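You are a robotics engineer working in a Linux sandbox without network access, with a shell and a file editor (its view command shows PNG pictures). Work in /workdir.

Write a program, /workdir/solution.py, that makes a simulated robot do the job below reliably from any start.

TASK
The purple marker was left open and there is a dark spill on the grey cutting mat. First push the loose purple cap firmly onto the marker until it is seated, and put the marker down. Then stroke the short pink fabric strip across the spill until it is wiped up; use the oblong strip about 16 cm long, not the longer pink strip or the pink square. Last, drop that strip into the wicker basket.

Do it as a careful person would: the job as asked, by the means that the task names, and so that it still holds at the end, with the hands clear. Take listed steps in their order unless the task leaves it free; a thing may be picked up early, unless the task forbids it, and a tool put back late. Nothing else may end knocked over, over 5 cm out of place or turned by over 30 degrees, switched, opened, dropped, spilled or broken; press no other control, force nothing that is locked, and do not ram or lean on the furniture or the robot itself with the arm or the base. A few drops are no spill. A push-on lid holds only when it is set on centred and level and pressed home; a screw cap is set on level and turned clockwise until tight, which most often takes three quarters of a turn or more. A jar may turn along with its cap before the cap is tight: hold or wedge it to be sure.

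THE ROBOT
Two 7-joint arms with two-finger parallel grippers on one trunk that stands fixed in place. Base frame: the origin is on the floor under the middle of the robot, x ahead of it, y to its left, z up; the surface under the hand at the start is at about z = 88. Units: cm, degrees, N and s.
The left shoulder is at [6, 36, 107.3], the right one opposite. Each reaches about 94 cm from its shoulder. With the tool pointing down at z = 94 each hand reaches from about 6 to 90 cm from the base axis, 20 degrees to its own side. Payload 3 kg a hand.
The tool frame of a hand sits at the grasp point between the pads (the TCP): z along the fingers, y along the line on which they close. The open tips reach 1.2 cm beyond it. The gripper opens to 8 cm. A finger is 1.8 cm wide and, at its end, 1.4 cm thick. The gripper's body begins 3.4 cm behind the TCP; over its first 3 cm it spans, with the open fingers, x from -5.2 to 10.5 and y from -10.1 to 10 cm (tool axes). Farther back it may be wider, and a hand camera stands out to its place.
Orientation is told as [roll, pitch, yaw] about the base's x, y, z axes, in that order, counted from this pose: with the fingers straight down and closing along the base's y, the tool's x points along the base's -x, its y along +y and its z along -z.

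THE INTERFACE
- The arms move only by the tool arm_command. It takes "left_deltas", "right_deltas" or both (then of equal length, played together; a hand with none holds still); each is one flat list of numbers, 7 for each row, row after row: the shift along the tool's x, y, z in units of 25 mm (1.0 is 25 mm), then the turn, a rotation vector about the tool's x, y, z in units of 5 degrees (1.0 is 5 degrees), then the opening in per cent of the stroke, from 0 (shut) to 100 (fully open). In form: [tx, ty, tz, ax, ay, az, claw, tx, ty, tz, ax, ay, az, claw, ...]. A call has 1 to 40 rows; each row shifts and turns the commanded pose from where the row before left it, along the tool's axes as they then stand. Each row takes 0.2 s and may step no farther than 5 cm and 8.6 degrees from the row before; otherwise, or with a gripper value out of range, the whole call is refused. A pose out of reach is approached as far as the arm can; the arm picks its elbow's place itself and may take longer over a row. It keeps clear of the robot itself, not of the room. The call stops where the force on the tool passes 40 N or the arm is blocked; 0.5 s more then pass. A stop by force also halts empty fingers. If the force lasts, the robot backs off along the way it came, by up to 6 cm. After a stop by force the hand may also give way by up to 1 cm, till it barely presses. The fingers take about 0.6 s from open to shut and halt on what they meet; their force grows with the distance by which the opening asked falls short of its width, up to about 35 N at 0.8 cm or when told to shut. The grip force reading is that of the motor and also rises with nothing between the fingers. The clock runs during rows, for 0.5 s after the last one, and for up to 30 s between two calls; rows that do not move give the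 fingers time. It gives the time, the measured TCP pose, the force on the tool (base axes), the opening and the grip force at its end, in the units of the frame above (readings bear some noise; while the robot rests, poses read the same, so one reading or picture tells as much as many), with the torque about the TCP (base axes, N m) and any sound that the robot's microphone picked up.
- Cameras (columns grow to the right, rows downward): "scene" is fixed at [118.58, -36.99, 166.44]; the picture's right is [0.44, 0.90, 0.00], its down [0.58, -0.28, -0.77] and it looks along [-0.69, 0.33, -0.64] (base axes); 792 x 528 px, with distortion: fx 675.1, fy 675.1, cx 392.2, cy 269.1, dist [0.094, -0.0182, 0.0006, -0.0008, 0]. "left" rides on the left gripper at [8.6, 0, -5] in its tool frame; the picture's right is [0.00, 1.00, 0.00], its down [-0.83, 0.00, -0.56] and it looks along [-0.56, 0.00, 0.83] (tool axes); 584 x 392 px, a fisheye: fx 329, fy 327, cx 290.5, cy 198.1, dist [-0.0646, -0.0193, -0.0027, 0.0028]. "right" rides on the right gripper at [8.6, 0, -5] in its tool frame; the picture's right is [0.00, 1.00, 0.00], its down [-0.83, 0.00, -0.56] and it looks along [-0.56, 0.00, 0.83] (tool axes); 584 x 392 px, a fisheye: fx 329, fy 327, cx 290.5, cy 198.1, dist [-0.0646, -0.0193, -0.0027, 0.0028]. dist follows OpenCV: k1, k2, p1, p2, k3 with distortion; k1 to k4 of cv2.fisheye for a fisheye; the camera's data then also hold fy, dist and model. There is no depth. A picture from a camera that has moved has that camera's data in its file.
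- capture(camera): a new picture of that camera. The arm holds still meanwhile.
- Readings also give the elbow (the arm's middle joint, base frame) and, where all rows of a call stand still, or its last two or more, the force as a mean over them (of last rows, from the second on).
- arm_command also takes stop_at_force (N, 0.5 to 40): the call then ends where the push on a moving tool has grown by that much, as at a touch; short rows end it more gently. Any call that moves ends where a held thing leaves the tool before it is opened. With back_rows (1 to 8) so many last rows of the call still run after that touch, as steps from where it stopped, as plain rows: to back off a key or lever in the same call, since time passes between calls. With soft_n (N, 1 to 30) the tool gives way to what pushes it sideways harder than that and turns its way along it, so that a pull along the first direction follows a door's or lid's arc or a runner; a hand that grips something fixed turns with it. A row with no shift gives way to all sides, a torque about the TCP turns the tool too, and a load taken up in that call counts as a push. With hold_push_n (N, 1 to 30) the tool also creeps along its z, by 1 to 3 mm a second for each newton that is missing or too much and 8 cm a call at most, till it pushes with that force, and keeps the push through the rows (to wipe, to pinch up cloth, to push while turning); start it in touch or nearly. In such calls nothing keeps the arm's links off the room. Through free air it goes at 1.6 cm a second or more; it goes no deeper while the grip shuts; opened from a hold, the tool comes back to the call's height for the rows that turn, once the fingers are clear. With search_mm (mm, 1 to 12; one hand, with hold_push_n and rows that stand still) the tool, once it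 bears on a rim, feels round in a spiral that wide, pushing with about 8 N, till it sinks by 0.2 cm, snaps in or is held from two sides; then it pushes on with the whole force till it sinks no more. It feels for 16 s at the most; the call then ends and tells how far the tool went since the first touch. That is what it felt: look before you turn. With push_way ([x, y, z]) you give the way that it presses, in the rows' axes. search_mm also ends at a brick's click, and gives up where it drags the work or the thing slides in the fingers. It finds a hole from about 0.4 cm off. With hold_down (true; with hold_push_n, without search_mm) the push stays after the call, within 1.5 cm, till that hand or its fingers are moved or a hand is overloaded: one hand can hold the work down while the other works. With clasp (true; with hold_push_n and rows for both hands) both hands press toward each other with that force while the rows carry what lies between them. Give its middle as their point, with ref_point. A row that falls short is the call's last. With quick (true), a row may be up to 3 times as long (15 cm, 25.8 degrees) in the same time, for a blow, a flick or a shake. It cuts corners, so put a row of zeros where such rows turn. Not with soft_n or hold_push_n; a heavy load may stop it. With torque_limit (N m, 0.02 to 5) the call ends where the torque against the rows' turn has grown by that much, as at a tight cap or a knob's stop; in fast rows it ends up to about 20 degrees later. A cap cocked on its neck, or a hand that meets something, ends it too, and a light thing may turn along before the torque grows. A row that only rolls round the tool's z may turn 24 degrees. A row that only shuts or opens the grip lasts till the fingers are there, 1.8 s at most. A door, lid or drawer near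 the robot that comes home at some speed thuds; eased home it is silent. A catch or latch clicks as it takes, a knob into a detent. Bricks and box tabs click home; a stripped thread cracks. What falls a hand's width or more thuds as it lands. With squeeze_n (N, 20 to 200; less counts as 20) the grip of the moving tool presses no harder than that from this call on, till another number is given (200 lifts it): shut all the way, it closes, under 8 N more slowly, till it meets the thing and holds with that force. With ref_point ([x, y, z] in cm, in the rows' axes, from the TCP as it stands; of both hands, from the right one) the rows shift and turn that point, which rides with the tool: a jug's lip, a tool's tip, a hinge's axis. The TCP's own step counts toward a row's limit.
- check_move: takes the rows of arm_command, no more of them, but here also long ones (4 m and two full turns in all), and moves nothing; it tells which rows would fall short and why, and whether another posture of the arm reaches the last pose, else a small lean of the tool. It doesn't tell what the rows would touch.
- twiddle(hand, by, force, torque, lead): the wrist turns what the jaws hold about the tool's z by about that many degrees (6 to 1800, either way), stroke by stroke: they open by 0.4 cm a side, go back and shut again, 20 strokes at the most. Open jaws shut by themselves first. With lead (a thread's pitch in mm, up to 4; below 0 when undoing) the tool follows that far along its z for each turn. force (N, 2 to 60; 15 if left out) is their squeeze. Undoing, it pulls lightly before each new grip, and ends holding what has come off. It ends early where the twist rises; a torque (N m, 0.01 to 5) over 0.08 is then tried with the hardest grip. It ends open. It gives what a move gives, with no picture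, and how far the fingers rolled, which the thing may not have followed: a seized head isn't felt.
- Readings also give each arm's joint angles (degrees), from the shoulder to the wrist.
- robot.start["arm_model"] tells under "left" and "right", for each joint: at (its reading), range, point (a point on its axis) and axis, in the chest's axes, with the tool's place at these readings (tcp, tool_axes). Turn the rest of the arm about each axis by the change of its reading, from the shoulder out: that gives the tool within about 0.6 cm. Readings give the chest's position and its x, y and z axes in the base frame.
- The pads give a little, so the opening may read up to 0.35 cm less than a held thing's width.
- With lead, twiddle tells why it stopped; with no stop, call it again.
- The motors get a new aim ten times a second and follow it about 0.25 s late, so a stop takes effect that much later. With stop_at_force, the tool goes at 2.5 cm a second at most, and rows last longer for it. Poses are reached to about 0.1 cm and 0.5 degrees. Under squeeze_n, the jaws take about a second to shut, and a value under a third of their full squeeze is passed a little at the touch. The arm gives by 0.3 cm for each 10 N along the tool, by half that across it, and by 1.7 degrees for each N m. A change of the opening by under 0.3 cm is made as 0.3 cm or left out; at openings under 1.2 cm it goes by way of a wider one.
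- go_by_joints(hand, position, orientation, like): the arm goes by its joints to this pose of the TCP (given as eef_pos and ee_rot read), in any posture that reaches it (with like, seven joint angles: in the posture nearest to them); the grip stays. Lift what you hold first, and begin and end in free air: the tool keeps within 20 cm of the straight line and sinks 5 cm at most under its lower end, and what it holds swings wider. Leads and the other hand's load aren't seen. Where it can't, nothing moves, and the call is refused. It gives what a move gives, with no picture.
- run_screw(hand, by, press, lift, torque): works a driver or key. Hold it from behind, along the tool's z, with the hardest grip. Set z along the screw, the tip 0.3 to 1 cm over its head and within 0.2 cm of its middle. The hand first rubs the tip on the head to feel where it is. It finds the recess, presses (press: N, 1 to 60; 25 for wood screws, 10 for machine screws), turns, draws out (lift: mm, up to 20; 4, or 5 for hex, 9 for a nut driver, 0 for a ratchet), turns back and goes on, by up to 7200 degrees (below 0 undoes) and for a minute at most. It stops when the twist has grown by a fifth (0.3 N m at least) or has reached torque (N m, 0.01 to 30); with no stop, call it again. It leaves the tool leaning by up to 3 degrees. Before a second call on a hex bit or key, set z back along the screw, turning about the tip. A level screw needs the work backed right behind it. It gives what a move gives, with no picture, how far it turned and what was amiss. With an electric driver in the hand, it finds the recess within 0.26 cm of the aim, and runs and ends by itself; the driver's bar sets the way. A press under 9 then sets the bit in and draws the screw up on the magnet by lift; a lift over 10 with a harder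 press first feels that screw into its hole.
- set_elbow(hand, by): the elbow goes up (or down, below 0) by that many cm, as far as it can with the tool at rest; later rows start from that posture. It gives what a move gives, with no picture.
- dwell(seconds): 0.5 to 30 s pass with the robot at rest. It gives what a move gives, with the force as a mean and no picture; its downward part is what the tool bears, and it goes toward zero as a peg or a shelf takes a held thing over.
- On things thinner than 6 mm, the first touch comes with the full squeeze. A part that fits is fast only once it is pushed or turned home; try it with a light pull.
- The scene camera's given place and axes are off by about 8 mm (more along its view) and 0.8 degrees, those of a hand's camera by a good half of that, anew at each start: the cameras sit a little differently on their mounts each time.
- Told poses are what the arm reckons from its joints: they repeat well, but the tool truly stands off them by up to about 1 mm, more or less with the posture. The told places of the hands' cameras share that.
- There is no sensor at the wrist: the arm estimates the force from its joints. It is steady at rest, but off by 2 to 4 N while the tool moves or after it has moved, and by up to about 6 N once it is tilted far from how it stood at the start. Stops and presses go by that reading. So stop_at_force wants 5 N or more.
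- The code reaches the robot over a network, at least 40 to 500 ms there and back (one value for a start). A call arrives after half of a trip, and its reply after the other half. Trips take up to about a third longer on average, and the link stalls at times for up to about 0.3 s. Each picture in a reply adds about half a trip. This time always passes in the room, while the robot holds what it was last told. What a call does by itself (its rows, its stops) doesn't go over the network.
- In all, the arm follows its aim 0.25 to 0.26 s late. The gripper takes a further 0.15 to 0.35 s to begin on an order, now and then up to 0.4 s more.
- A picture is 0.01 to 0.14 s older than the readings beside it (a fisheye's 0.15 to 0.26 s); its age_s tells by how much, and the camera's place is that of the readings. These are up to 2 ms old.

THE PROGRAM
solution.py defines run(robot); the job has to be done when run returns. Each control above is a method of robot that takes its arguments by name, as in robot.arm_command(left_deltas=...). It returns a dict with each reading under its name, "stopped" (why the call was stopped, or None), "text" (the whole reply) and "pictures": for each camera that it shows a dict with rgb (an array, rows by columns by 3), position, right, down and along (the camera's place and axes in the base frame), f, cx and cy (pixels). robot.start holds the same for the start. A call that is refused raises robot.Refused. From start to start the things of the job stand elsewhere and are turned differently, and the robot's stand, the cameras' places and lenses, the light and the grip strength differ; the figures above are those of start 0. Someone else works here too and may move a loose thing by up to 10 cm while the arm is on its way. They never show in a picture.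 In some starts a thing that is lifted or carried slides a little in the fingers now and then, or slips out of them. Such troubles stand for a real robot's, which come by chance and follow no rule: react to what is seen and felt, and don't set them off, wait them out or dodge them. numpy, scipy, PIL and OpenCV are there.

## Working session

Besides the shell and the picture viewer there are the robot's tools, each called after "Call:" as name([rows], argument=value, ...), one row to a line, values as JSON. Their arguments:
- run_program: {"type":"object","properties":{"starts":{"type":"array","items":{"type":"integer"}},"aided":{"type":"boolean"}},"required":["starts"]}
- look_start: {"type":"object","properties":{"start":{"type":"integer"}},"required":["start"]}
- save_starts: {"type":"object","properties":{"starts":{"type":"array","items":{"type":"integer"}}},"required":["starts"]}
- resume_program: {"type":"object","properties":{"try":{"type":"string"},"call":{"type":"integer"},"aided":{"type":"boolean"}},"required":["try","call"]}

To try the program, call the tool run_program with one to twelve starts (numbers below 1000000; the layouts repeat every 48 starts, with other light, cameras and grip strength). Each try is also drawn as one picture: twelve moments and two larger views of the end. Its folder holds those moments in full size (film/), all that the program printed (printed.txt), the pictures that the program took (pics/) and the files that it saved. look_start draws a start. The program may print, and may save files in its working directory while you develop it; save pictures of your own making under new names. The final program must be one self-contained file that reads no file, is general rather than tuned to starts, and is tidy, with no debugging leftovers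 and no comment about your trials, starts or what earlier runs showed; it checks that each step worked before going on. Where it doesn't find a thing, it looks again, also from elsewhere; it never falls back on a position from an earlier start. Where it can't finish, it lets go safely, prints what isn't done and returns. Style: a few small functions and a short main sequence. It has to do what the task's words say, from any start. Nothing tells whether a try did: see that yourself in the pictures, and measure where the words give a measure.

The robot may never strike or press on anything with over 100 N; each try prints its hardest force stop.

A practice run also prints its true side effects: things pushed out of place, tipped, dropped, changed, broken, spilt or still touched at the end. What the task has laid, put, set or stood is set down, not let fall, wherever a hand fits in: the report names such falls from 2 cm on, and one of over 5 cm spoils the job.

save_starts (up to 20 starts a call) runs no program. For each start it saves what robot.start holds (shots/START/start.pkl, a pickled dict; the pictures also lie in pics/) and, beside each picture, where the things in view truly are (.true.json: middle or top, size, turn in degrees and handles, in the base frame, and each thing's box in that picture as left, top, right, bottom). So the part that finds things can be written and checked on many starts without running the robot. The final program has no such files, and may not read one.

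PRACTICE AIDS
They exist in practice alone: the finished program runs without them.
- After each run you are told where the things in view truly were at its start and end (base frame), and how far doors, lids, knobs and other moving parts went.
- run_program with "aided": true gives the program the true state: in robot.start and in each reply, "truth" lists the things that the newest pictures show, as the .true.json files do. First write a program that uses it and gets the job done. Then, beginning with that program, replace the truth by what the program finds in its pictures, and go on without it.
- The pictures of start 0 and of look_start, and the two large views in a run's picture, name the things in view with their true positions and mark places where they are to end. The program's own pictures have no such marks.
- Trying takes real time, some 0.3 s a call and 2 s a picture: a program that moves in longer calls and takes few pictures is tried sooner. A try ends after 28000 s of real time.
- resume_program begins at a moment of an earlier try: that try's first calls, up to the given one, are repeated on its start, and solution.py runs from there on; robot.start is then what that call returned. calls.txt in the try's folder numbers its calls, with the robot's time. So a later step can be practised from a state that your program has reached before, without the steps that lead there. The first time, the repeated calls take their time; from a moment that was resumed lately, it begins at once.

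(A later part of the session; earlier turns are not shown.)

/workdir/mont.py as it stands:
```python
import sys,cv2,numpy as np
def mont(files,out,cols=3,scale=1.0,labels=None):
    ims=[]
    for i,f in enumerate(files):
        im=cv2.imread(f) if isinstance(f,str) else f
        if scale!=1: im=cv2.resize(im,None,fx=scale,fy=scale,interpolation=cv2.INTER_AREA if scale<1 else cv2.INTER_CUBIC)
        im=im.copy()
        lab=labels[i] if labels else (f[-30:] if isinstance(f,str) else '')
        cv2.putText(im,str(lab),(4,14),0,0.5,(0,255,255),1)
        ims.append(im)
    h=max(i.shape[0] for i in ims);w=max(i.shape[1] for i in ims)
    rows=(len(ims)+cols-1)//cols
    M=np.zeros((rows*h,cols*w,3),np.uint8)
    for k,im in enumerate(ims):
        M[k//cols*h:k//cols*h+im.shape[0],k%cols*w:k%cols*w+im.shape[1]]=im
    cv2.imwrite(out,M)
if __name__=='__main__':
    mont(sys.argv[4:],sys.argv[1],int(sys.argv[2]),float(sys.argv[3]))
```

View /workdir/v/a.png

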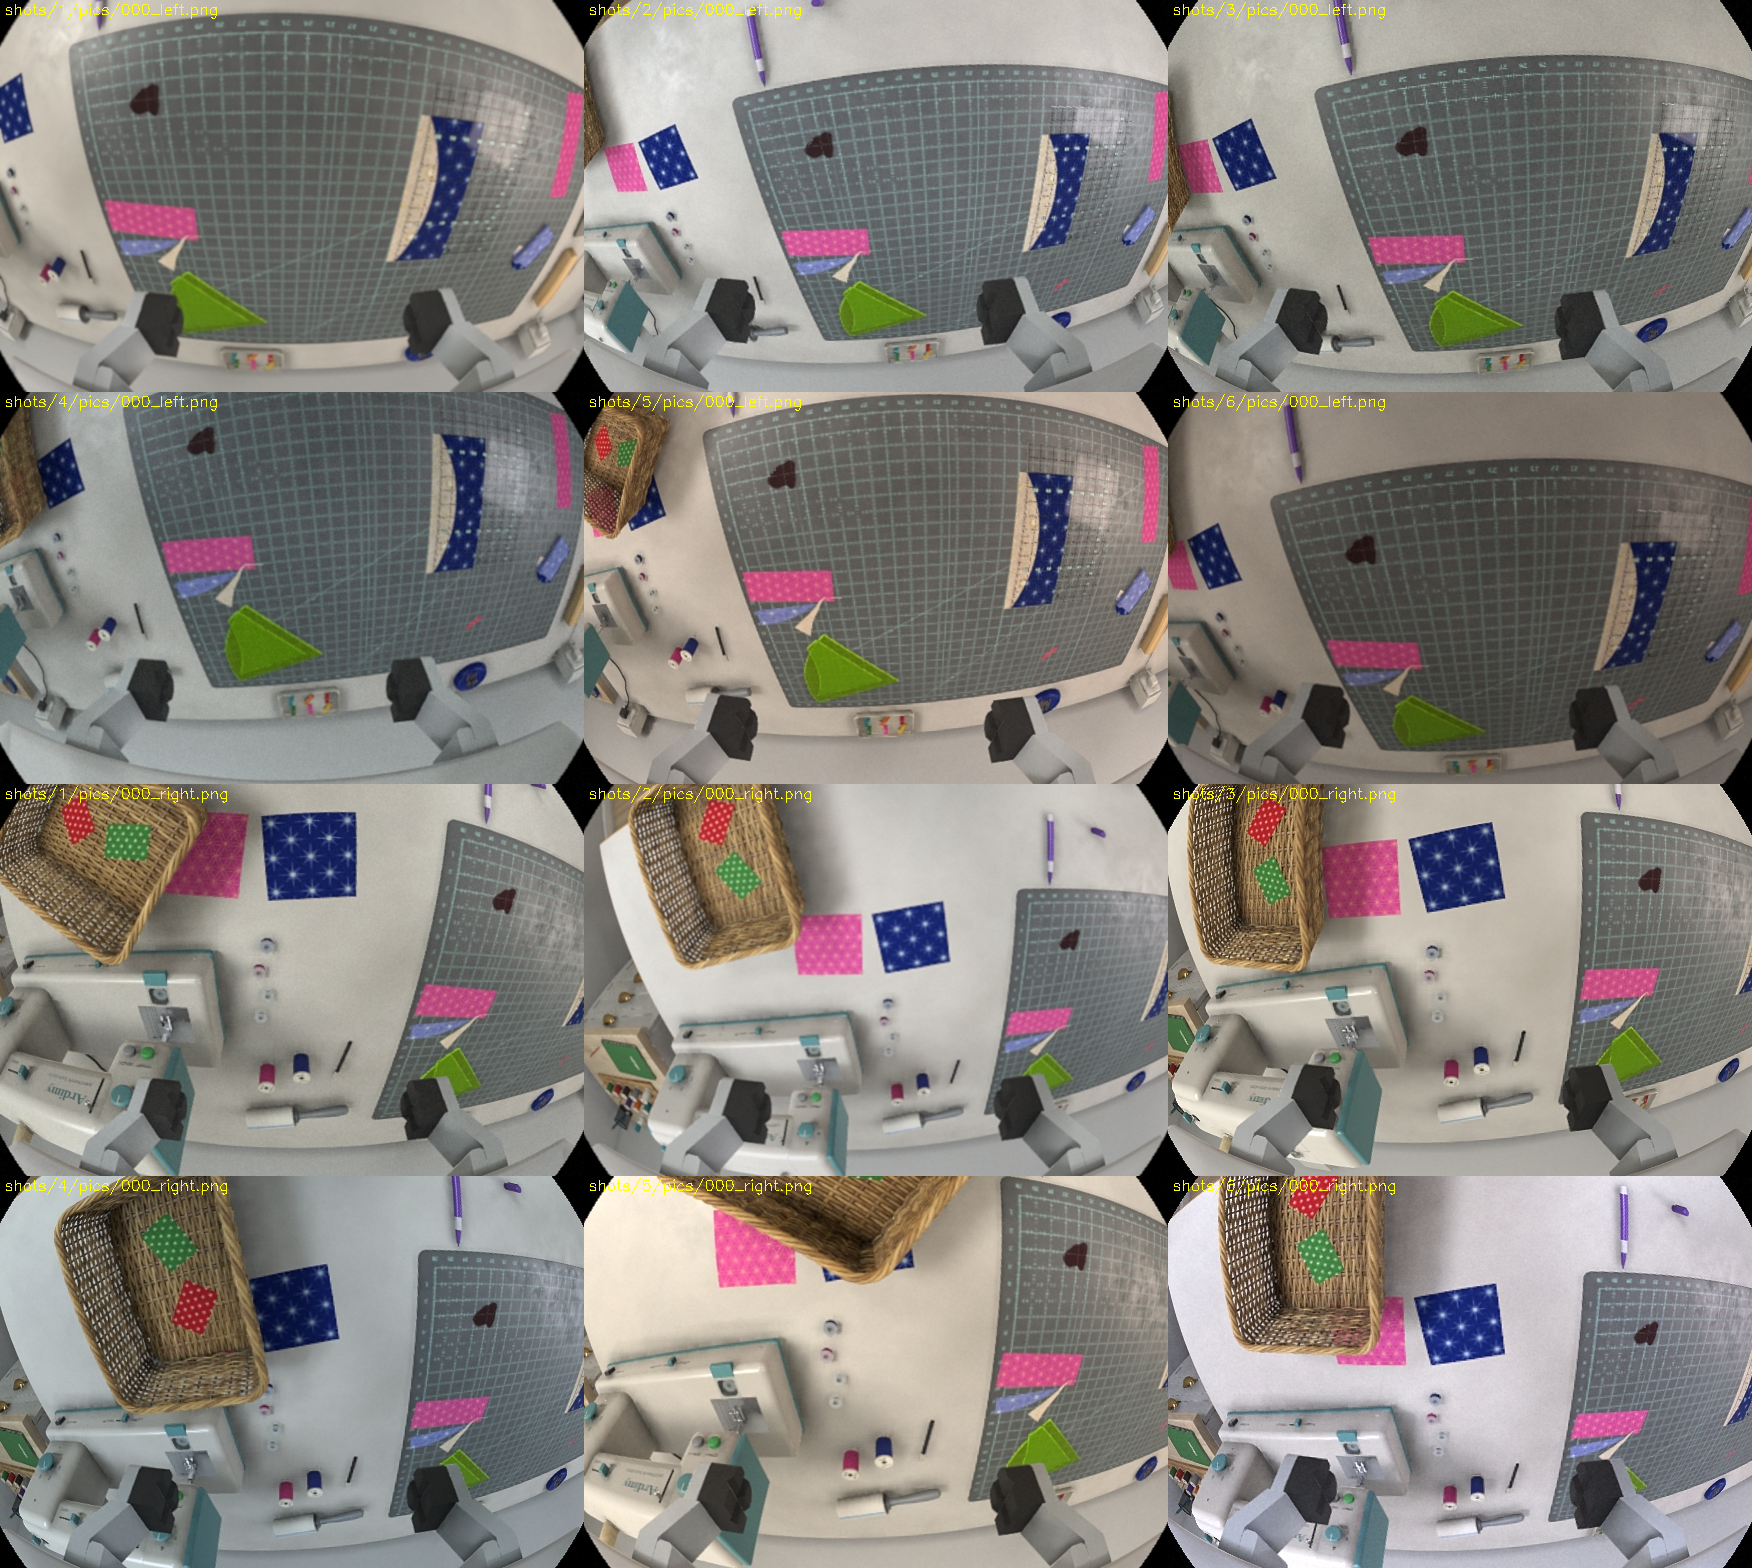

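View /workdir/v/b.png

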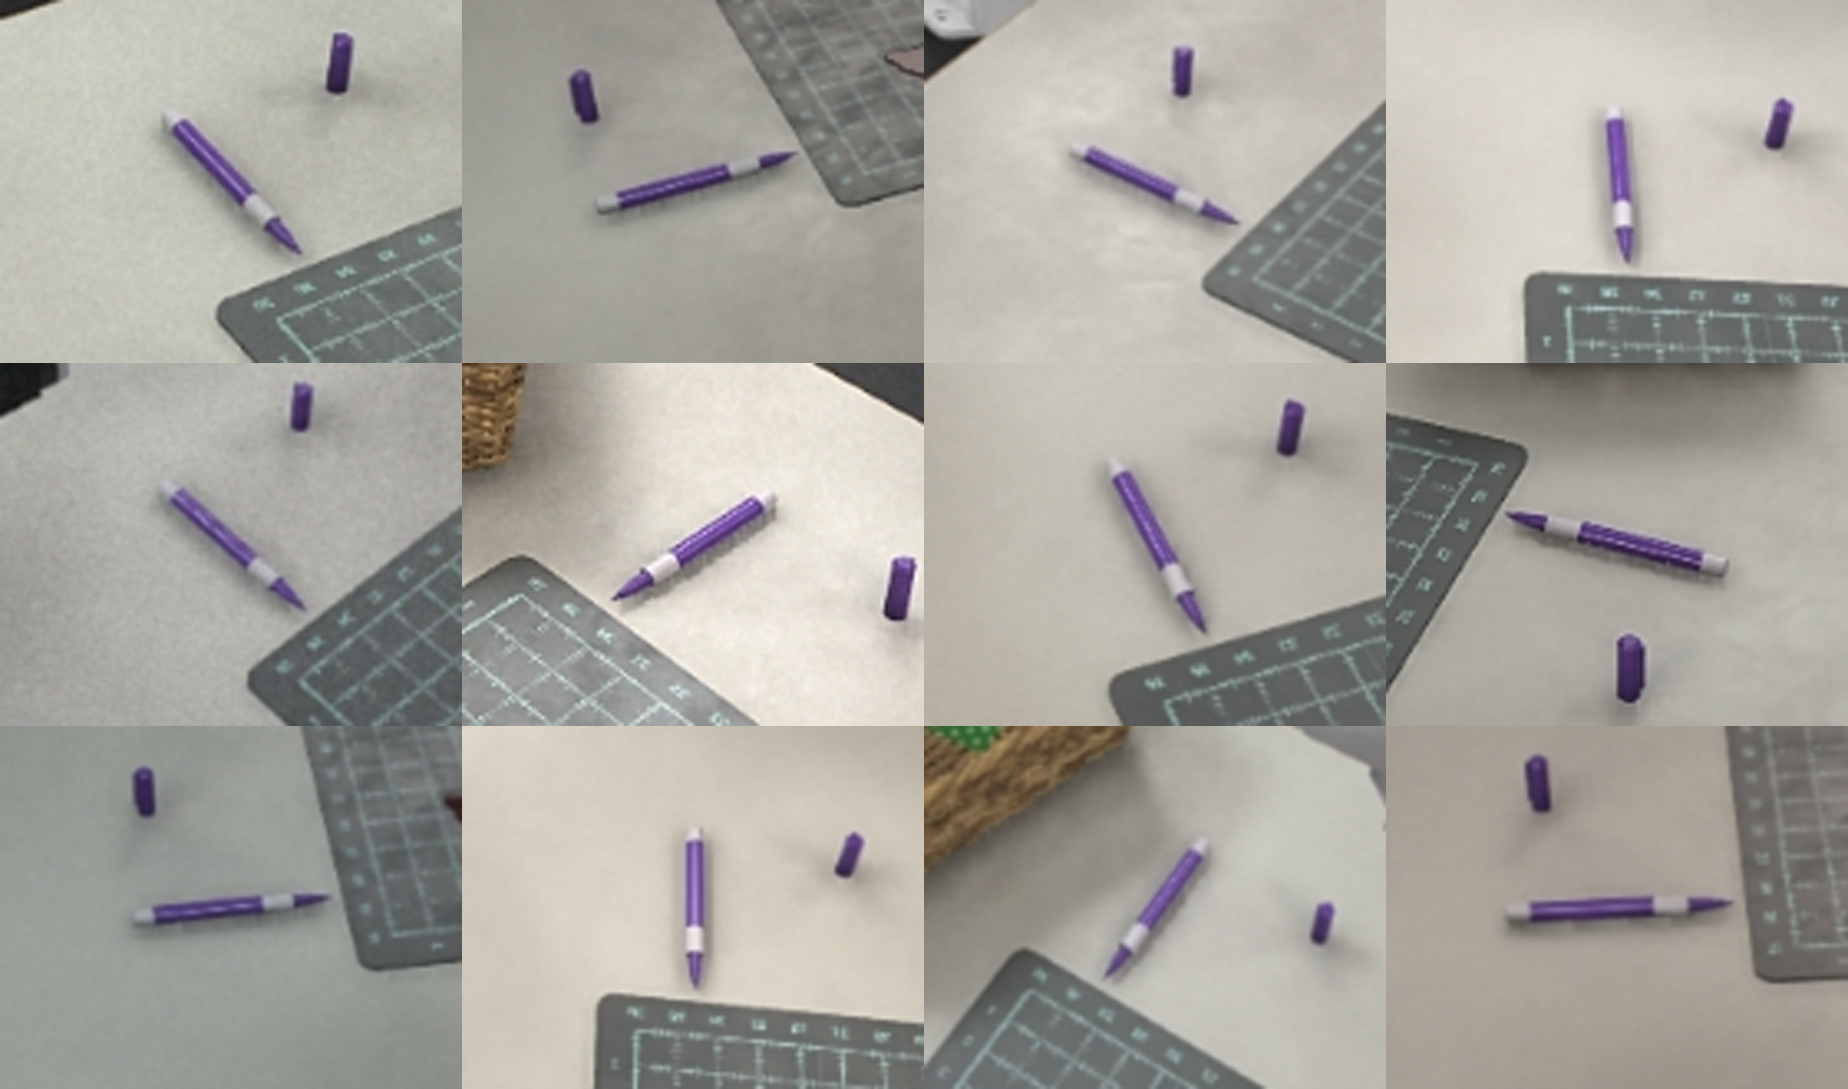

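```bash
cd /workdir; cat > lib0.py <<'E'
import pickle, time
import cv2
import numpy as np
from scipy.spatial.transform import Rotation as Rot

DOWN = np.diag([-1.0, 1.0, -1.0])

def rot(axis, deg):
    return Rot.from_rotvec(np.asarray(axis, float) / np.linalg.norm(axis) * np.radians(deg)).as_matrix()

def tool(yaw=0.0, lean=0.0):
    return rot([0, 0, 1], yaw) @ rot([0, 1, 0], -lean) @ DOWN

class Bot:
    def __init__(s, robot):
        s.r = robot; s.last = robot.start; s.n = 0; s.log = []
        s.claw = {h: min(100., robot.start[h + '_finger_gap'] / 8 * 100) for h in ('left', 'right')}
    def pose(s, h):
        return np.array(s.last[h + '_eef_pos'], float), Rot.from_euler('xyz', s.last[h + '_ee_rot'], degrees=True).as_matrix() @ DOWN
    def rows(s, h, path, step=4.0, turn=7.5, n=None):
        p, R = s.pose(h); out = []
        for q, Q in path:
            Q = R if Q is None else Q
            q = p if q is None else np.asarray(q, float)
            w = Rot.from_matrix(R.T @ Q).as_rotvec()
            k = n or max(1, int(np.ceil(max(np.linalg.norm(q - p) / step, np.degrees(np.linalg.norm(w)) / turn))))
            d = (q - p) / k
            for i in range(k):
                out.append(list(R.T @ d / 2.5) + list(np.degrees(w) / k / 5) + [s.claw[h]])
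                R = R @ Rot.from_rotvec(w / k).as_matrix()
            p = q
        return out
    def send(s, rows, **kw):
        n = max(len(r) for r in rows.values())
        for h in rows: rows[h] = rows[h] + [[0] * 6 + [s.claw[h]]] * (n - len(rows[h]))
        for i in range(0, n, 40):
            s.last = s.r.arm_command(**{h + '_deltas': [float(v) for r in rr[i:i + 40] for v in r] for h, rr in rows.items()}, **kw)
            if s.last['stopped']: print('STOPPED', s.last['stopped']); break
        return s.last
    def move(s, h, p=None, R=None, gap=None, step=4.0, turn=7.5, still=0, **kw):
        if gap is not None: s.claw[h] = gap / 8 * 100
        return s.send({h: s.rows(h, [(p, R)], step, turn) + [[0] * 6 + [s.claw[h]]] * still}, **kw)
    def grip(s, h, gap, n=1, **kw):
        s.claw[h] = gap / 8 * 100
        return s.send({h: [[0] * 6 + [s.claw[h]]] * n}, **kw)
    def show(s, tag, h):
        L = s.last
        print(tag, h, 't', L['clock'], L[h + '_eef_pos'], L[h + '_ee_rot'], 'F', L[h + '_wrist_force'], 'T', L[h + '_torque'], 'gap', L[h + '_finger_gap'], L[h + '_gripper_force'], 'q', L[h + '_joint angles'], [l for l in L['text'].split('\n') if not l.startswith(('left_', 'right_', 'chest', 'clock'))])
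    def snap(s, cam, tag=''):
        r = s.r.capture(camera=cam)
        if 'left_eef_pos' in r: s.last = r
        p = r['pictures'][cam]
        name = 'im%02d_%s_%s' % (s.n, cam, tag); s.n += 1
        cv2.imwrite(name + '.png', p['rgb'][..., ::-1])
        pickle.dump(r, open(name + '.pkl', 'wb'))
        return r
    def truth(s, r=None):
        return {t['name']: t for t in (r or s.last).get('truth', [])}
E
cat > e1.py <<'E'
def run(robot):
    b = Bot(robot)
    print(type(robot.start.get('truth')), str(robot.start.get('truth'))[:300])
    T = b.truth(robot.start)
    cap = np.array(T['purple marker cap']['centre']); mk = np.array(T['purple fabric marker']['centre'])
    r = b.move('left', cap + [0, 0, 20], tool(0))
    print(r['text'], r.keys(), r['pictures'].keys())
    r = b.snap('left', 'hi'); print(r['text'], r.keys())
    b.move('left', cap + [0, 0, 6], tool(0)); b.show('a', 'left'); b.snap('left', 'lo')
    b.move('left', cap + [0, 0, 1], tool(0)); b.show('a', 'left'); b.snap('left', 'at')
    b.move('left', cap + [0, 0, 5], tool(0)); b.show('a', 'left')
    b.move('left', cap + [0, 0, 5], tool(-60)); b.show('a', 'left'); b.snap('left', 'm60')
    b.move('left', cap + [0, 0, 5], tool(60)); b.show('a', 'left'); b.snap('left', 'p60')
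    b.move('left', mk + [7, 0, 8], tool(0)); b.show('a', 'left'); b.snap('left', 'mk')
    b.move('left', mk + [8, 0, 3], tool(0)); b.show('a', 'left'); b.snap('left', 'mk')
    b.move('left', [62, 22, 98], tool(0)); b.show('a', 'left'); b.snap('left', 'spill')
    st = np.array(T['short pink fabric strip']['centre'])
    b.move('left', st + [0, 0, 8], tool(0, 10)); b.show('a', 'left'); b.snap('left', 'strip')
    print(robot.check_move(left_deltas=[-8, 0, 0, 0, 0, 0, 100]))
    b.grip('left', 0); b.show('a', 'left'); b.snap('left', 'shut')
E
cat lib0.py e1.py > solution.py
```

```text
(no output)
```

Call:
run_program(starts=[0], aided=true)

```text
start 0: the program ran to its end; ended at 32 s after 22 calls; force stops 0; side effects: none; picture: runs/003_start0/film.png
truly, at the start (base frame, cm): purple fabric marker middle [44.9, 15.4, 88.5], turned -88.0 degrees; short pink fabric strip middle [81.8, 19.8, 88.3], its own corners [[79.0, 27.8, 88.3], [78.3, 11.9, 88.3], [84.6, 11.6, 88.3], [85.4, 27.7, 88.3]], 100% lying open; wicker basket middle [51.4, -35.5, 93.5], turned 93.0 degrees; thread tension dial middle [77.2, -25.8, 112.3], turned to 90.0 degrees (shut 0.0, open 180.0); purple marker cap middle [40.1, 25.2, 89.8], turned -88.0 degrees; thread take-up lever middle [78.5, -29.5, 114.1], slid to 0.0 (shut -0.1, open 4.0); start and stop key middle [77.7, -25.2, 105.5], slid to -0.0 (shut 0.0, open 0.3); backstitch key middle [77.8, -27.6, 105.5], slid to -0.0 (shut 0.0, open 0.3); blue star square middle [60.5, -8.0, 88.0], its own corners [[54.1, -3.0, 88.0], [55.5, -14.3, 88.0], [66.8, -13.0, 88.0], [65.4, -1.7, 88.0]], 100% lying open; pink flower square middle [60.5, -22.0, 88.0], its own corners [[55.3, -15.8, 88.0], [54.4, -27.2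, 88.0], [65.7, -28.2, 88.0], [66.6, -16.9, 88.0]], 100% lying open; red dotted scrap middle [50.1, -30.4, 88.9], its own corners [[50.4, -34.8, 88.9], [54.0, -28.8, 88.9], [49.8, -26.1, 88.9], [46.1, -32.1, 88.9]], 100% lying open; needle bar middle [82.0, -26.7, 102.9], slid to 0.0 (shut 0.0, open 3.0); bobbin cover middle [75.4, -26.9, 95.5], slid to 0.0 (shut 0.0, open 3.4); presser bar middle [83.7, -26.6, 102.3], slid to 0.8 (shut 0.0, open 0.8); bobbin middle [77.4, -26.8, 94.7], turned -88.0 degrees; bobbin middle [73.1, -13.0, 88.6], turned -88.0 degrees
truly, at the end (base frame, cm): purple fabric marker middle [44.9, 15.4, 88.5], turned -88.0 degrees; short pink fabric strip middle [81.8, 19.8, 88.3], its own corners [[79.0, 27.8, 88.3], [78.3, 11.9, 88.3], [84.6, 11.6, 88.3], [85.4, 27.7, 88.3]], 100% lying open; wicker basket middle [51.4, -35.5, 93.5], turned 93.0 degrees; blue fabric offcut middle [87.4, 19.1, 88.3], its own corners [[85.8, 24.3, 88.3], [86.9, 12.2, 88.3], [90.5, 12.5, 88.3], [88.8, 19.3, 88.3]], 100% lying open; cream fabric offcut middle [87.0, 24.8, 88.4], its own corners [[84.5, 29.2, 88.4], [84.6, 25.6, 88.4], [91.2, 19.3, 88.3], [93.4, 22.0, 88.3]], 100% lying open; small green curve template middle [103.0, 27.6, 88.7], turned -88.0 degrees; small lint brush middle [96.1, 0.9, 88.4], turned -8.0 degrees; large green curve template middle [103.9, 28.6, 88.4], turned -88.0 degrees; thread spool middle [95.4, -6.6, 90.6], turned -68.0 degrees; thread tension dial middle [77.2, -25.8, 112.3], turned to 90.0 degrees (shut 0.0, open 180.0); empty bobbin middle [81.5, -12.6, 88.6], turned -88.0 degrees; empty bobbin middle [85.7, -13.7, 88.6], turned -88.0 degrees; bobbin middle [73.1, -13.0, 88.6], turned -88.0 degrees; bobbin middle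 [77.4, -14.0, 88.6], turned -88.0 degrees; blue star square middle [60.5, -8.0, 88.0], its own corners [[54.1, -3.0, 88.0], [55.5, -14.3, 88.0], [66.8, -13.0, 88.0], [65.4, -1.7, 88.0]], 100% lying open; start and stop key middle [77.7, -25.2, 105.5], slid to -0.0 (shut 0.0, open 0.3)
truly, parts that move: thread tension dial turns from 0 (shut) to 180 (open) degrees: 90 at the start, 90 to 90 on the way, 90 at the end; thread take-up lever slides from -1 (shut) to 40 (open) mm: 0 at the start, 0 to 0 on the way, 0 at the end; start and stop key slides from 0 (shut) to 3 (open) mm: -0 at the start, -0 to -0 on the way, -0 at the end; backstitch key slides from 0 (shut) to 3 (open) mm: -0 at the start, -0 to -0 on the way, -0 at the end; needle bar slides from 0 (shut) to 30 (open) mm: 0 at the start, 0 to 0 on the way, 0 at the end; bobbin cover slides from 0 (shut) to 34 (open) mm: 0 at the start, 0 to 0 on the way, 0 at the end; presser bar slides from 0 (shut) to 8 (open) mm: 8 at the start, 8 to 8 on the way, 8 at the end
, 'corners': [[90.5, 12.5, 88.3], [85.9, 24.4, 88.3], [85.8, 24.3, 88.3], [86.9, 12.2, 88.3]], 'top_z': 88.3, 'own_corners': [[85.8, 24.3, 88.3], [86.9, 12.2, 88.3], [90.5, 12.5, 88.3], [88.8, 19.3, 88.3]], 'lies_open': 1.0}, {'name': 'cream fabric offcut', 'centre': [87.0, 24.8, 88.4], 'corners': [[93.4, 22.0, 88.3], [84.5, 29.2, 88.4], [84.2, 26.3, 88.4], [91.2, 19.3, 88.3]], 'top_z': 88.5, 'own_corners': [[84.5, 29.2, 88.4], [84.6, 25.6, 88.4], [91.2, 19.3, 88.3], [93.4, 22.0, 88.3]], 'lies_open': 1.0}, {'name': 'small green curve template', 'centre': [103.0, 27.6, 88.7], 'size': [15.4, 17.9, 0.3], 'yaw': -88.0, 'tilt': 0, 'foot_top_z': [88.6, 88.9]}, {'name': 'small lint brush', 'centre': [96.1, 0.9, 88.4], 'size': [10.1, 1.2, 0.8], 'yaw': -8.0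, 'tilt': 0, 'foot_top_z': [88.0, 88.8]}, {'name': 'large green curve template', 'centre': [103.9, 28.6, 88.4], 'size': [20.7, 21.9, 0.3], 'yaw': -88.0, 'tilt': 0, 'foot_top_z': [88.3, 88.6]}, {'name': 'thread spool', 'centre': [95.4, -6.6, 90.6], 'size': [3.1, 3.1, 5.2], 'yaw': -68.0, 'tilt': 0, 'foot_top_z': [88.0, 93.2]}, {'name': 'thread tension dial', 'centre': [77.2, -25.8, 112.3], 'handles': [[76.9, -25.8, 112.3]], 'moves': 'turns', 'axis': [1.0, 0.04, 0.0], 'pivot': [78.1, -25.8, 112.3], 'now': 90.0, 'shut_open': [0.0, 180.0]}, {'name': 'empty bobbin', 'centre': [81.5, -12.6, 88.6], 'size': [2.0, 2.0, 1.2], 'yaw': -88.0, 'tilt': 0, 'foot_top_z': [88.0, 89.2]}, {'name': 'empty bobbin', 'centre': [85.7, -13.7, 88.6], 'size': [2.0, 2.0, 1.2], 'yaw': -88.0, 'tilt': 0, 'foot_top_z': [88.0, 89.2]}, {'name': 'bobbin', 'centre': [73.1, -13.0, 88.6], 'size': [2.0, 2.0, 1.2], 'yaw': -88.0, 'tilt': 0, 'foot_top_z': [88.0, 89.2]}, {'name': 'bobbin', 'centre': [77.4, -14.0, 88.6], 'size': [2.0, 2.0, 1.2], 'yaw': -88.0, 'tilt': 0, 'foot_top_z': [88.0, 89.2]}, {'name': 'blue star square', 'centre': [60.5, -8.0, 88.0], 'corners': [[66.8, -13.0, 88.0], [65.4, -1.7, 88.0], [54.1, -3.0, 88.0], [55.5, -14.3, 88.0]], 'top_z': 88.0, 'own_corners': [[54.1, -3.0, 88.0], [55.5, -14.3, 88.0], [66.8, -13.0, 88.0], [65.4, -1.7, 88.0]], 'lies_open': 1.0}, {'name': 'start and stop key', 'centre': [77.7, -25.2, 105.5], 'moves': 'slides', 'axis': [1.0, 0.04, 0.0], 'now': -0.0, 'shut_open': [0.0, 0.3]}], 'pictures': {}}
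a left t 31.5 [81.82, 19.82, 96.27] [0.4, -9.9, -0.3] F [-0.5, 0.5, 1.3] T [-0.08, 0.0, -0.05] gap 0.0 27.1 q [3.8, 43.1, 12.3, 74.1, -13.3, 54.5, 18.8] ["left joints allow a turn about the tool's z of: [240.0, -110.0]"]
```

```bash
cd /workdir; ls runs/003_start0 runs/003_start0/*/; cut -c1-420 runs/003_start0/printed.txt; cat runs/003_start0/calls.txt | cut -c1-150 | head
```

```text
runs/003_start0:
calls.txt
film
film.png
im00_left_hi.pkl
im00_left_hi.png
im01_left_lo.pkl
im01_left_lo.png
im02_left_at.pkl
im02_left_at.png
im03_left_m60.pkl
im03_left_m60.png
im04_left_p60.pkl
im04_left_p60.png
im05_left_mk.pkl
im05_left_mk.png
im06_left_mk.pkl
im06_left_mk.png
im07_left_spill.pkl
im07_left_spill.png
im08_left_strip.pkl
im08_left_strip.png
im09_left_shut.pkl
im09_left_shut.png
pics
printed.txt
solution.py

runs/003_start0/film/:
00_0s.png
01_0s.png
02_6s.png
03_6s.png
04_16s.png
05_16s.png
06_21s.png
07_21s.png
08_27s.png
09_27s.png
10_32s.png
11_32s.png

runs/003_start0/pics/:
000_left.json
000_left.png
000_right.json
000_right.png
000_scene.json
000_scene.png
002_left.json
002_left.png
004_left.json
004_left.png
007_left.json
007_left.png
010_left.json
010_left.png
013_left.json
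013_left.png
015_left.json
015_left.png
018_left.json
018_left.png
020_left.json
020_left.png
023_left.json
023_left.png
026_left.json
026_left.png
<class 'list'> [{'name': 'purple fabric marker', 'centre': [44.9, 15.4, 88.5], 'size': [1.1, 1.1, 12.8], 'yaw': -88.0, 'tilt': 90, 'foot_top_z': [87.8, 89.2]}, {'name': 'short pink fabric strip', 'centre': [81.8, 19.8, 88.3], 'corners': [[85.4, 27.7, 88.3], [79.0, 27.8, 88.3], [78.3, 11.9, 88.3], [84.6, 11.6, 88.3
clock: 1.8
left_eef_pos: [40.1, 25.27, 109.73]
left_ee_rot: [0.0, -0.1, 0.0]
left_wrist_force: [0.7, 0.5, 2.3]
left_torque: [0.05, 0.08, 0.15]
left_finger_gap: 8.0
left_gripper_force: 0.2
left_joint angles: [6.7, -36.0, 9.6, 148.4, 6.0, 67.3, 12.2]
left_elbow: [-6.09, 36.0, 137.6]
right_eef_pos: [49.85, -14.52, 126.83]
right_ee_rot: [0.0, 0.0, 0.0]
right_wrist_force: [-0.1, 0.1, 0.1]
right_torque: [0.0, -0.01, 0.01]
right_finger_gap: 8.0
right_gripper_force: 0.0
right_joint angles: [17.1, -12.2, 7.8, 103.0, 1.6, 89.1, 24.7]
right_elbow: [6.89, -34.49, 139.89]
left joints allow a turn about the tool's z of: [280.0, -160.0]
chest position: [-0.0, -0.01, 107.3]
chest axes: [[1.0, 0.0, 0.0], [0.0, 1.0, 0.0], [0.0, 0.0, 1.0]] dict_keys(['stopped', 'text', 'clock', 'left_eef_pos', 'left_ee_rot', 'left_wrist_force', 'left_torque', 'left_finger_gap', 'left_gripper_force', 'left_joint angles', 'left_elbow', 'right_eef_pos', 'right_ee_rot', 'right_wrist_force', 'right_torque', 'right_finger_gap', 'right_gripper_force', 'right_joint angles', 'right_elbow', "left joints allow a turn
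taken dict_keys(['stopped', 'text', 'taken', 'truth', 'pictures'])
a left t 4.3 [39.99, 25.19, 95.81] [0.0, 0.1, 0.0] F [0.5, 0.7, 0.8] T [-0.04, 0.1, 0.09] gap 8.0 0.0 q [6.8, -23.5, 11.8, 161.2, 7.0, 42.3, 12.5] ["left joints allow a turn about the tool's z of: [270.0, -140.0]"]
a left t 6.4 [40.14, 25.13, 90.92] [0.0, 0.0, 0.0] F [0.5, 1.6, 0.9] T [-0.1, 0.09, 0.16] gap 8.0 0.1 q [6.2, -15.2, 12.8, 163.1, 6.3, 31.9, 13.2] ["left joints allow a turn about the tool's z of: [270.0, -140.0]"]
a left t 8.2 [40.08, 25.25, 94.73] [0.0, 0.0, 0.0] F [0.2, 0.3, -0.5] T [0.02, 0.05, -0.11] gap 8.0 0.0 q [6.7, -22.0, 11.9, 161.8, 6.9, 39.9, 12.4] ["left joints allow a turn about the tool's z of: [270.0, -140.0]"]
a left t 10.8 [40.14, 25.15, 94.82] [0.0, 0.1, -60.1] F [0.2, 0.9, -0.1] T [0.04, 0.04, -0.02] gap 8.0 0.1 q [16.6, -21.5, 1.1, 161.6, 0.6, 40.0, -42.9] ["left joints allow a turn about the tool's z of: [210.0, -200.0]"]
a left t 15.8 [40.15, 25.14, 94.78] [0.0, 0.0, 60.2] F [-0.1, -0.2, 0.4] T [0.04, 0.1, -0.05] gap 8.0 0.0 q [-2.9, -22.9, 22.7, 161.4, 13.3, 40.7, 68.2] ["left joints allow a turn about the tool's z of: [330.0, -80.0]"]
a left t 19.3 [51.83, 15.35, 96.54] [-0.1, 0.0, -0.2] F [-0.9, 1.1, 0.1] T [-0.07, -0.03, -0.06] gap 8.0 0.0 q [1.8, 0.8, 22.4, 134.7, -0.3, 44.6, 24.2] ["left joints allow a turn about the tool's z of: [230.0, -90.0]"]
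a left t 21.3 [52.94, 15.41, 91.55] [-0.1, 0.0, -0.2] F [-0.7, -0.1, 0.9] T [0.09, -0.01, 0.17] gap 8.0 0.1 q [2.1, 8.3, 21.4, 134.5, -4.7, 37.9, 26.8] ["left joints allow a turn about the tool's z of: [270.0, -90.0]"]
a left t 23.8 [61.93, 22.11, 98.01] [-0.2, 0.1, 0.2] F [-0.1, 0.4, -0.4] T [-0.12, -0.03, -0.06] gap 8.0 0.0 q [-2.9, 11.3, 17.3, 118.7, -4.0, 50.6, 16.9] ["left joints allow a turn about the tool's z of: [260.0, -100.0]"]
a left t 27.4 [81.83, 19.83, 96.29] [0.4, -9.9, -0.3] F [0.0, -0.6, 1.1] T [-0.01, 0.02, -0.03] gap 8.0 0.1 q [3.8, 43.1, 12.3, 74.1, -13.3, 54.5, 18.8] ["left joints allow a turn about the tool's z of: [240.0, -110.0]"]
{'stopped': None, 'text': 'left hand would fall short: row 1 (row 1: the arm is stretched; short by 13.7 cm and 0.0 degrees; no clear posture reaches the last pose from here)', 'left hand would fall short': 'row 1 (row 1: the arm is stretched; short by 13.7 cm and 0.0 degrees; no clear posture reaches the last pose from here)', 'truth': [{'name': 'purple fabric marker', 'centre': [44.9, 15.4, 88.5], 'size': [1.1, 1.1
a left t 31.5 [81.82, 19.82, 96.27] [0.4, -9.9, -0.3] F [-0.5, 0.5, 1.3] T [-0.08, 0.0, -0.05] gap 0.0 27.1 q [3.8, 43.1, 12.3, 74.1, -13.3, 54.5, 18.8] ["left joints allow a turn about the tool's z of: [240.0, -110.0]"]
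1 1.8 s arm_command
2 2.3 s capture
3 4.3 s arm_command
4 4.8 s capture
5 6.4 s arm_command
6 6.8 s capture
7 8.2 s arm_command
8 10.8 s arm_command
9 11.3 s capture
10 15.8 s arm_command
```

```bash
cd /workdir; python3 mont.py v/a.png 3 1.1 runs/003_start0/im0{0,1,2,3,4,5,6,7,8}*.png
```

```text
(no output)
```

View /workdir/v/a.png

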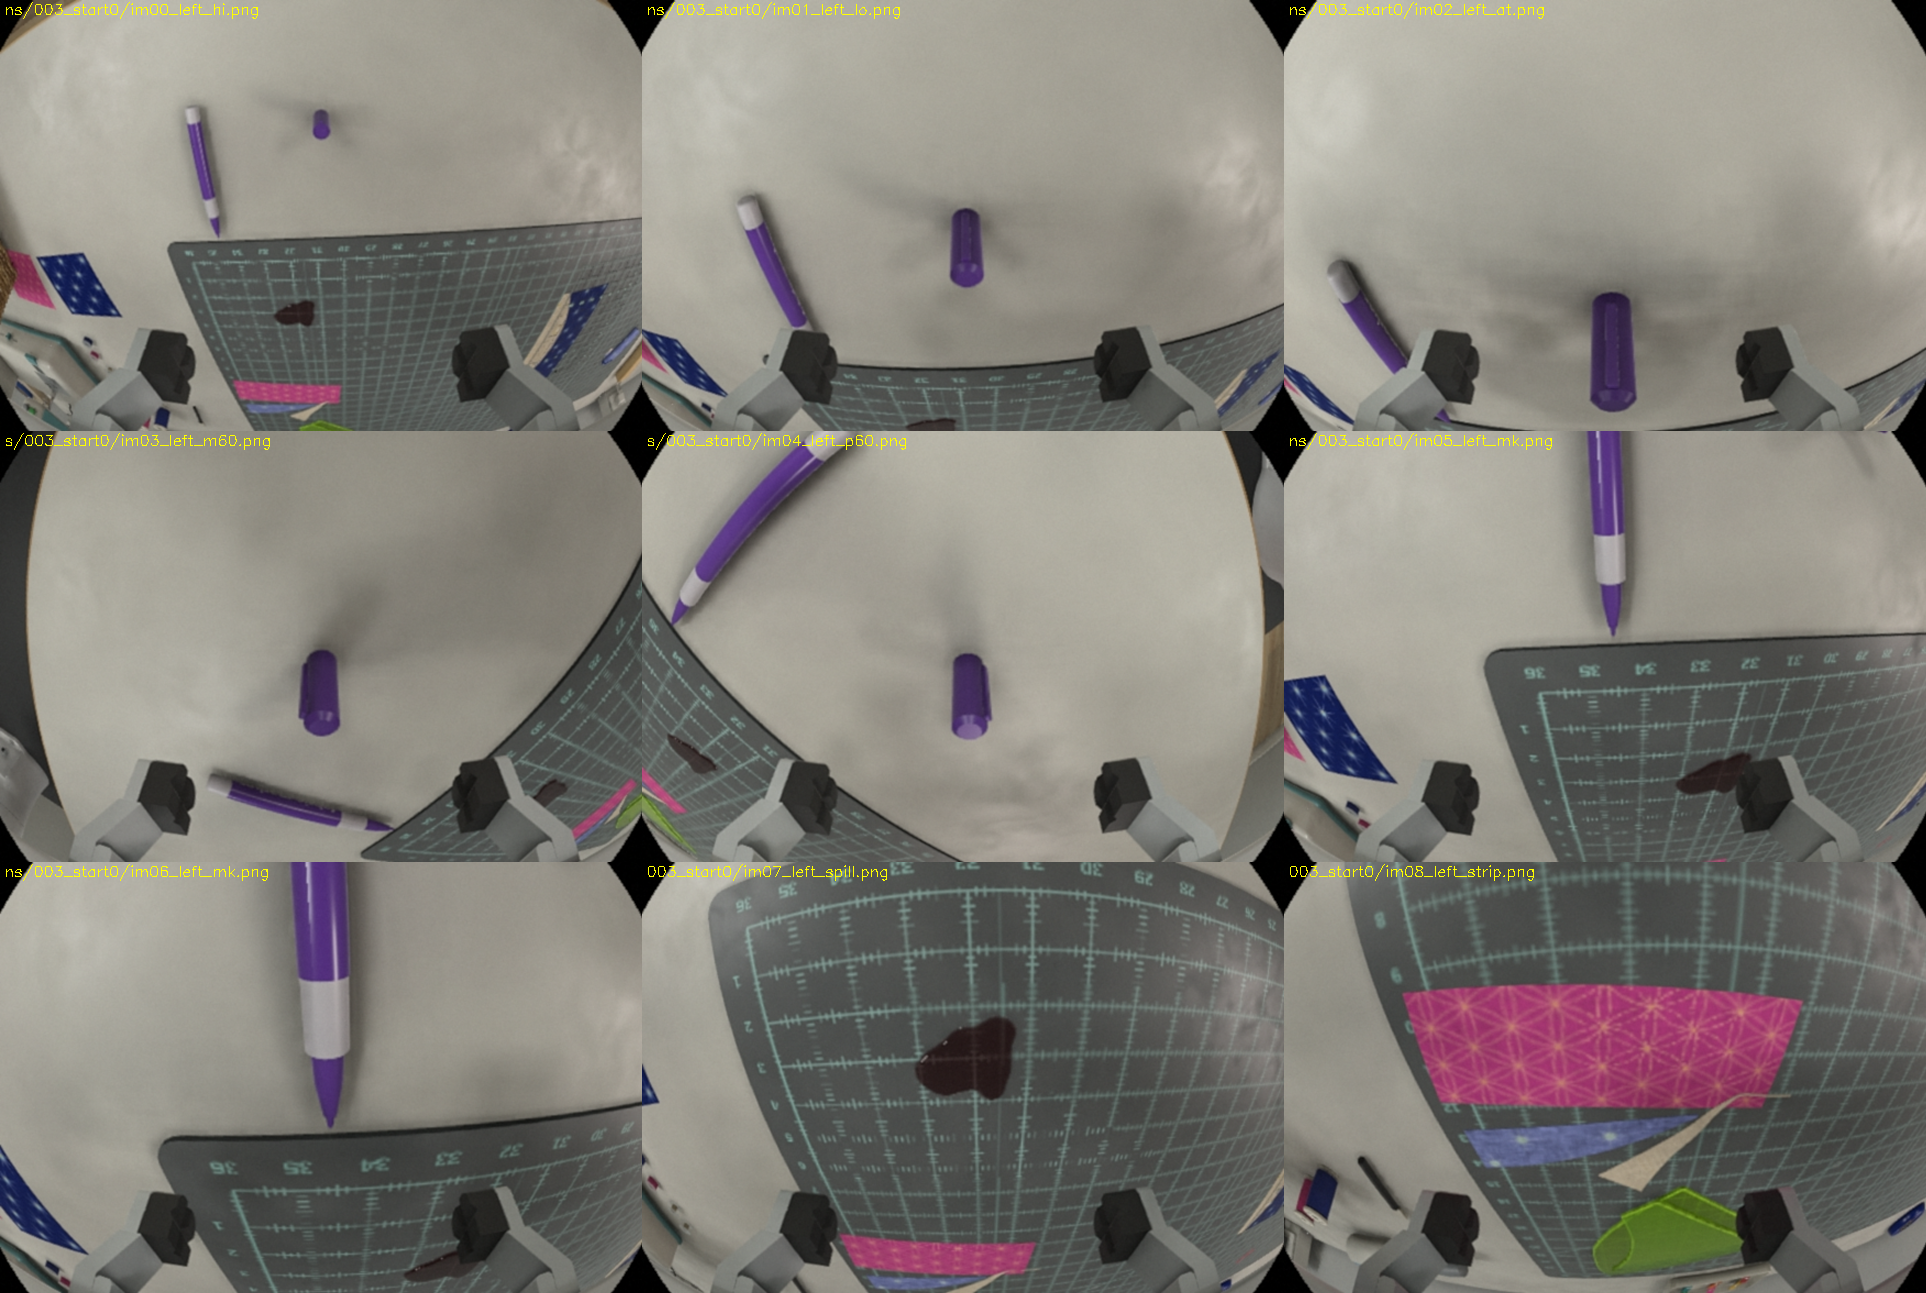

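```bash
cd /workdir; cat > tr.py <<'E'
import json,pickle,numpy as np
def truth(s):
    T={}
    for c in ['scene','left','right']:
        for t in json.load(open(f'shots/{s}/pics/000_{c}.true.json'))['things']:
            T.setdefault(t['name'],t)
    return T
def start(s): return pickle.load(open(f'shots/{s}/start.pkl','rb'))
E
python3 - <<'E'
from tr import *
for s in range(36):
    T=truth(s); m=T['purple fabric marker']; b=T['wicker basket']
    a=np.radians(m['yaw']+90); d=np.array([np.cos(a),np.sin(a)]); n=np.array([-d[1],d[0]])
    B=np.radians(b['yaw']); u=np.array([np.cos(B),np.sin(B)]); v=np.array([-u[1],u[0]])
    def dist(p):
        q=p-np.array(b['centre'][:2]); q=np.abs([q@u,q@v])-np.array([15,11])+3
        return np.linalg.norm(np.maximum(q,0))+min(max(q),0)-3
    c=np.array(m['centre'][:2])
    loc=np.array(b['centre'][:2])-c
    print(s,'basket rel',round(loc@d,1),round(loc@n,1),round((b['yaw']-m['yaw']-90)%180),[round(float(dist(c+k*d-10.1*n)),1) for k in (-12,-9,-6,-3,0,3,6,9)])
E
```

```text
0 basket rel 4.7 -51.1 91 [27.4, 26.7, 26.2, 26.1, 26.1, 26.0, 26.0, 25.9]
1 basket rel 7.9 -51.9 53 [31.3, 29.6, 28.1, 26.8, 25.7, 25.0, 24.5, 24.4]
2 basket rel -6.0 -50.0 4 [29.3, 29.0, 28.8, 28.6, 28.4, 28.2, 28.1, 28.3]
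3 basket rel 5.6 -51.3 166 [28.5, 27.9, 27.6, 27.5, 27.8, 28.3, 29.0, 29.8]
4 basket rel 6.8 -38.5 2 [18.8, 18.1, 17.8, 17.7, 17.6, 17.5, 17.4, 17.3]
5 basket rel 1.9 -27.4 50 [10.8, 8.5, 6.2, 3.9, 1.6, -0.0, 0.9, 2.8]
6 basket rel -4.0 -41.3 171 [18.6, 19.0, 19.5, 20.0, 20.5, 20.9, 21.4, 21.9]
7 basket rel 8.5 -29.0 112 [10.7, 9.1, 7.9, 6.8, 5.7, 4.5, 3.4, 2.3]
8 basket rel 1.6 -47.8 178 [26.3, 26.3, 26.4, 26.5, 26.6, 26.7, 26.8, 26.9]
9 basket rel 1.9 -51.7 108 [28.8, 27.9, 27.0, 26.0, 25.3, 24.8, 24.7, 24.9]
10 basket rel -2.1 -21.6 163 [-2.2, -2.0, -1.1, -0.3, 0.6, 1.5, 2.4, 3.2]
11 basket rel -1.9 -38.8 178 [17.3, 17.4, 17.5, 17.6, 17.7, 17.8, 17.9, 18.0]
12 basket rel -3.5 -35.9 18 [16.1, 15.2, 14.3, 13.4, 12.4, 11.7, 11.5, 11.9]
13 basket rel -5.3 -25.0 113 [1.4, 0.2, -1.0, -2.1, -0.3, 2.5, 5.2, 8.0]
14 basket rel 2.6 -41.9 173 [19.7, 19.4, 19.5, 19.9, 20.3, 20.6, 21.0, 21.4]
15 basket rel -1.8 -34.4 109 [11.3, 10.3, 9.3, 8.3, 7.5, 7.4, 8.1, 9.5]
16 basket rel 2.4 -57.3 67 [32.0, 31.1, 30.5, 30.1, 30.0, 30.1, 30.6, 31.3]
17 basket rel -9.1 -31.1 79 [5.1, 5.6, 6.2, 6.8, 7.4, 7.9, 8.8, 10.4]
18 basket rel 8.2 -32.0 86 [13.1, 10.8, 8.8, 7.2, 6.5, 6.5, 6.7, 6.9]
19 basket rel -1.5 -47.1 67 [21.1, 20.3, 19.9, 19.9, 20.2, 20.9, 22.0, 23.2]
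20 basket rel -3.5 -52.0 84 [26.2, 26.1, 26.4, 26.7, 27.0, 27.3, 27.6, 27.9]
21 basket rel -4.2 -25.0 130 [1.4, -0.5, -2.4, -0.5, 1.8, 4.1, 6.4, 8.6]
22 basket rel -0.3 -57.8 164 [33.7, 33.7, 33.8, 34.3, 34.9, 35.7, 36.6, 37.4]
23 basket rel -3.2 -28.1 120 [5.0, 3.5, 2.0, 0.7, 1.3, 3.4, 6.0, 8.6]
24 basket rel -1.7 -45.2 48 [21.3, 19.9, 18.8, 18.1, 17.8, 18.0, 18.6, 19.5]
25 basket rel -6.4 -47.6 99 [22.9, 22.4, 22.0, 21.5, 21.4, 21.6, 22.2, 23.1]
26 basket rel 1.2 -35.5 100 [12.3, 11.8, 11.3, 10.7, 10.2, 9.7, 9.2, 9.4]
27 basket rel -4.2 -29.1 154 [3.5, 4.0, 5.3, 6.6, 7.9, 9.2, 10.5, 11.8]
28 basket rel 4.9 -52.1 99 [29.2, 28.7, 28.2, 27.7, 27.2, 26.8, 26.3, 26.0]
29 basket rel -2.4 -31.0 130 [7.2, 5.3, 3.9, 3.6, 4.7, 6.6, 8.9, 11.2]
30 basket rel 8.4 -50.5 173 [29.4, 28.7, 28.2, 28.0, 28.1, 28.4, 28.8, 29.2]
31 basket rel 8.3 -51.9 19 [35.2, 34.2, 33.2, 32.2, 31.3, 30.3, 29.3, 28.4]
32 basket rel -8.2 -25.8 67 [-1.1, -0.9, 0.3, 1.4, 2.6, 3.8, 4.9, 6.3]
33 basket rel 3.3 -44.5 16 [26.3, 25.5, 24.7, 23.8, 23.0, 22.2, 21.4, 20.7]
34 basket rel -5.3 -30.3 82 [4.2, 4.5, 4.9, 5.3, 5.7, 6.1, 6.6, 7.5]
35 basket rel 0.6 -59.4 110 [35.6, 34.6, 33.7, 33.0, 32.5, 32.3, 32.3, 32.6]
```

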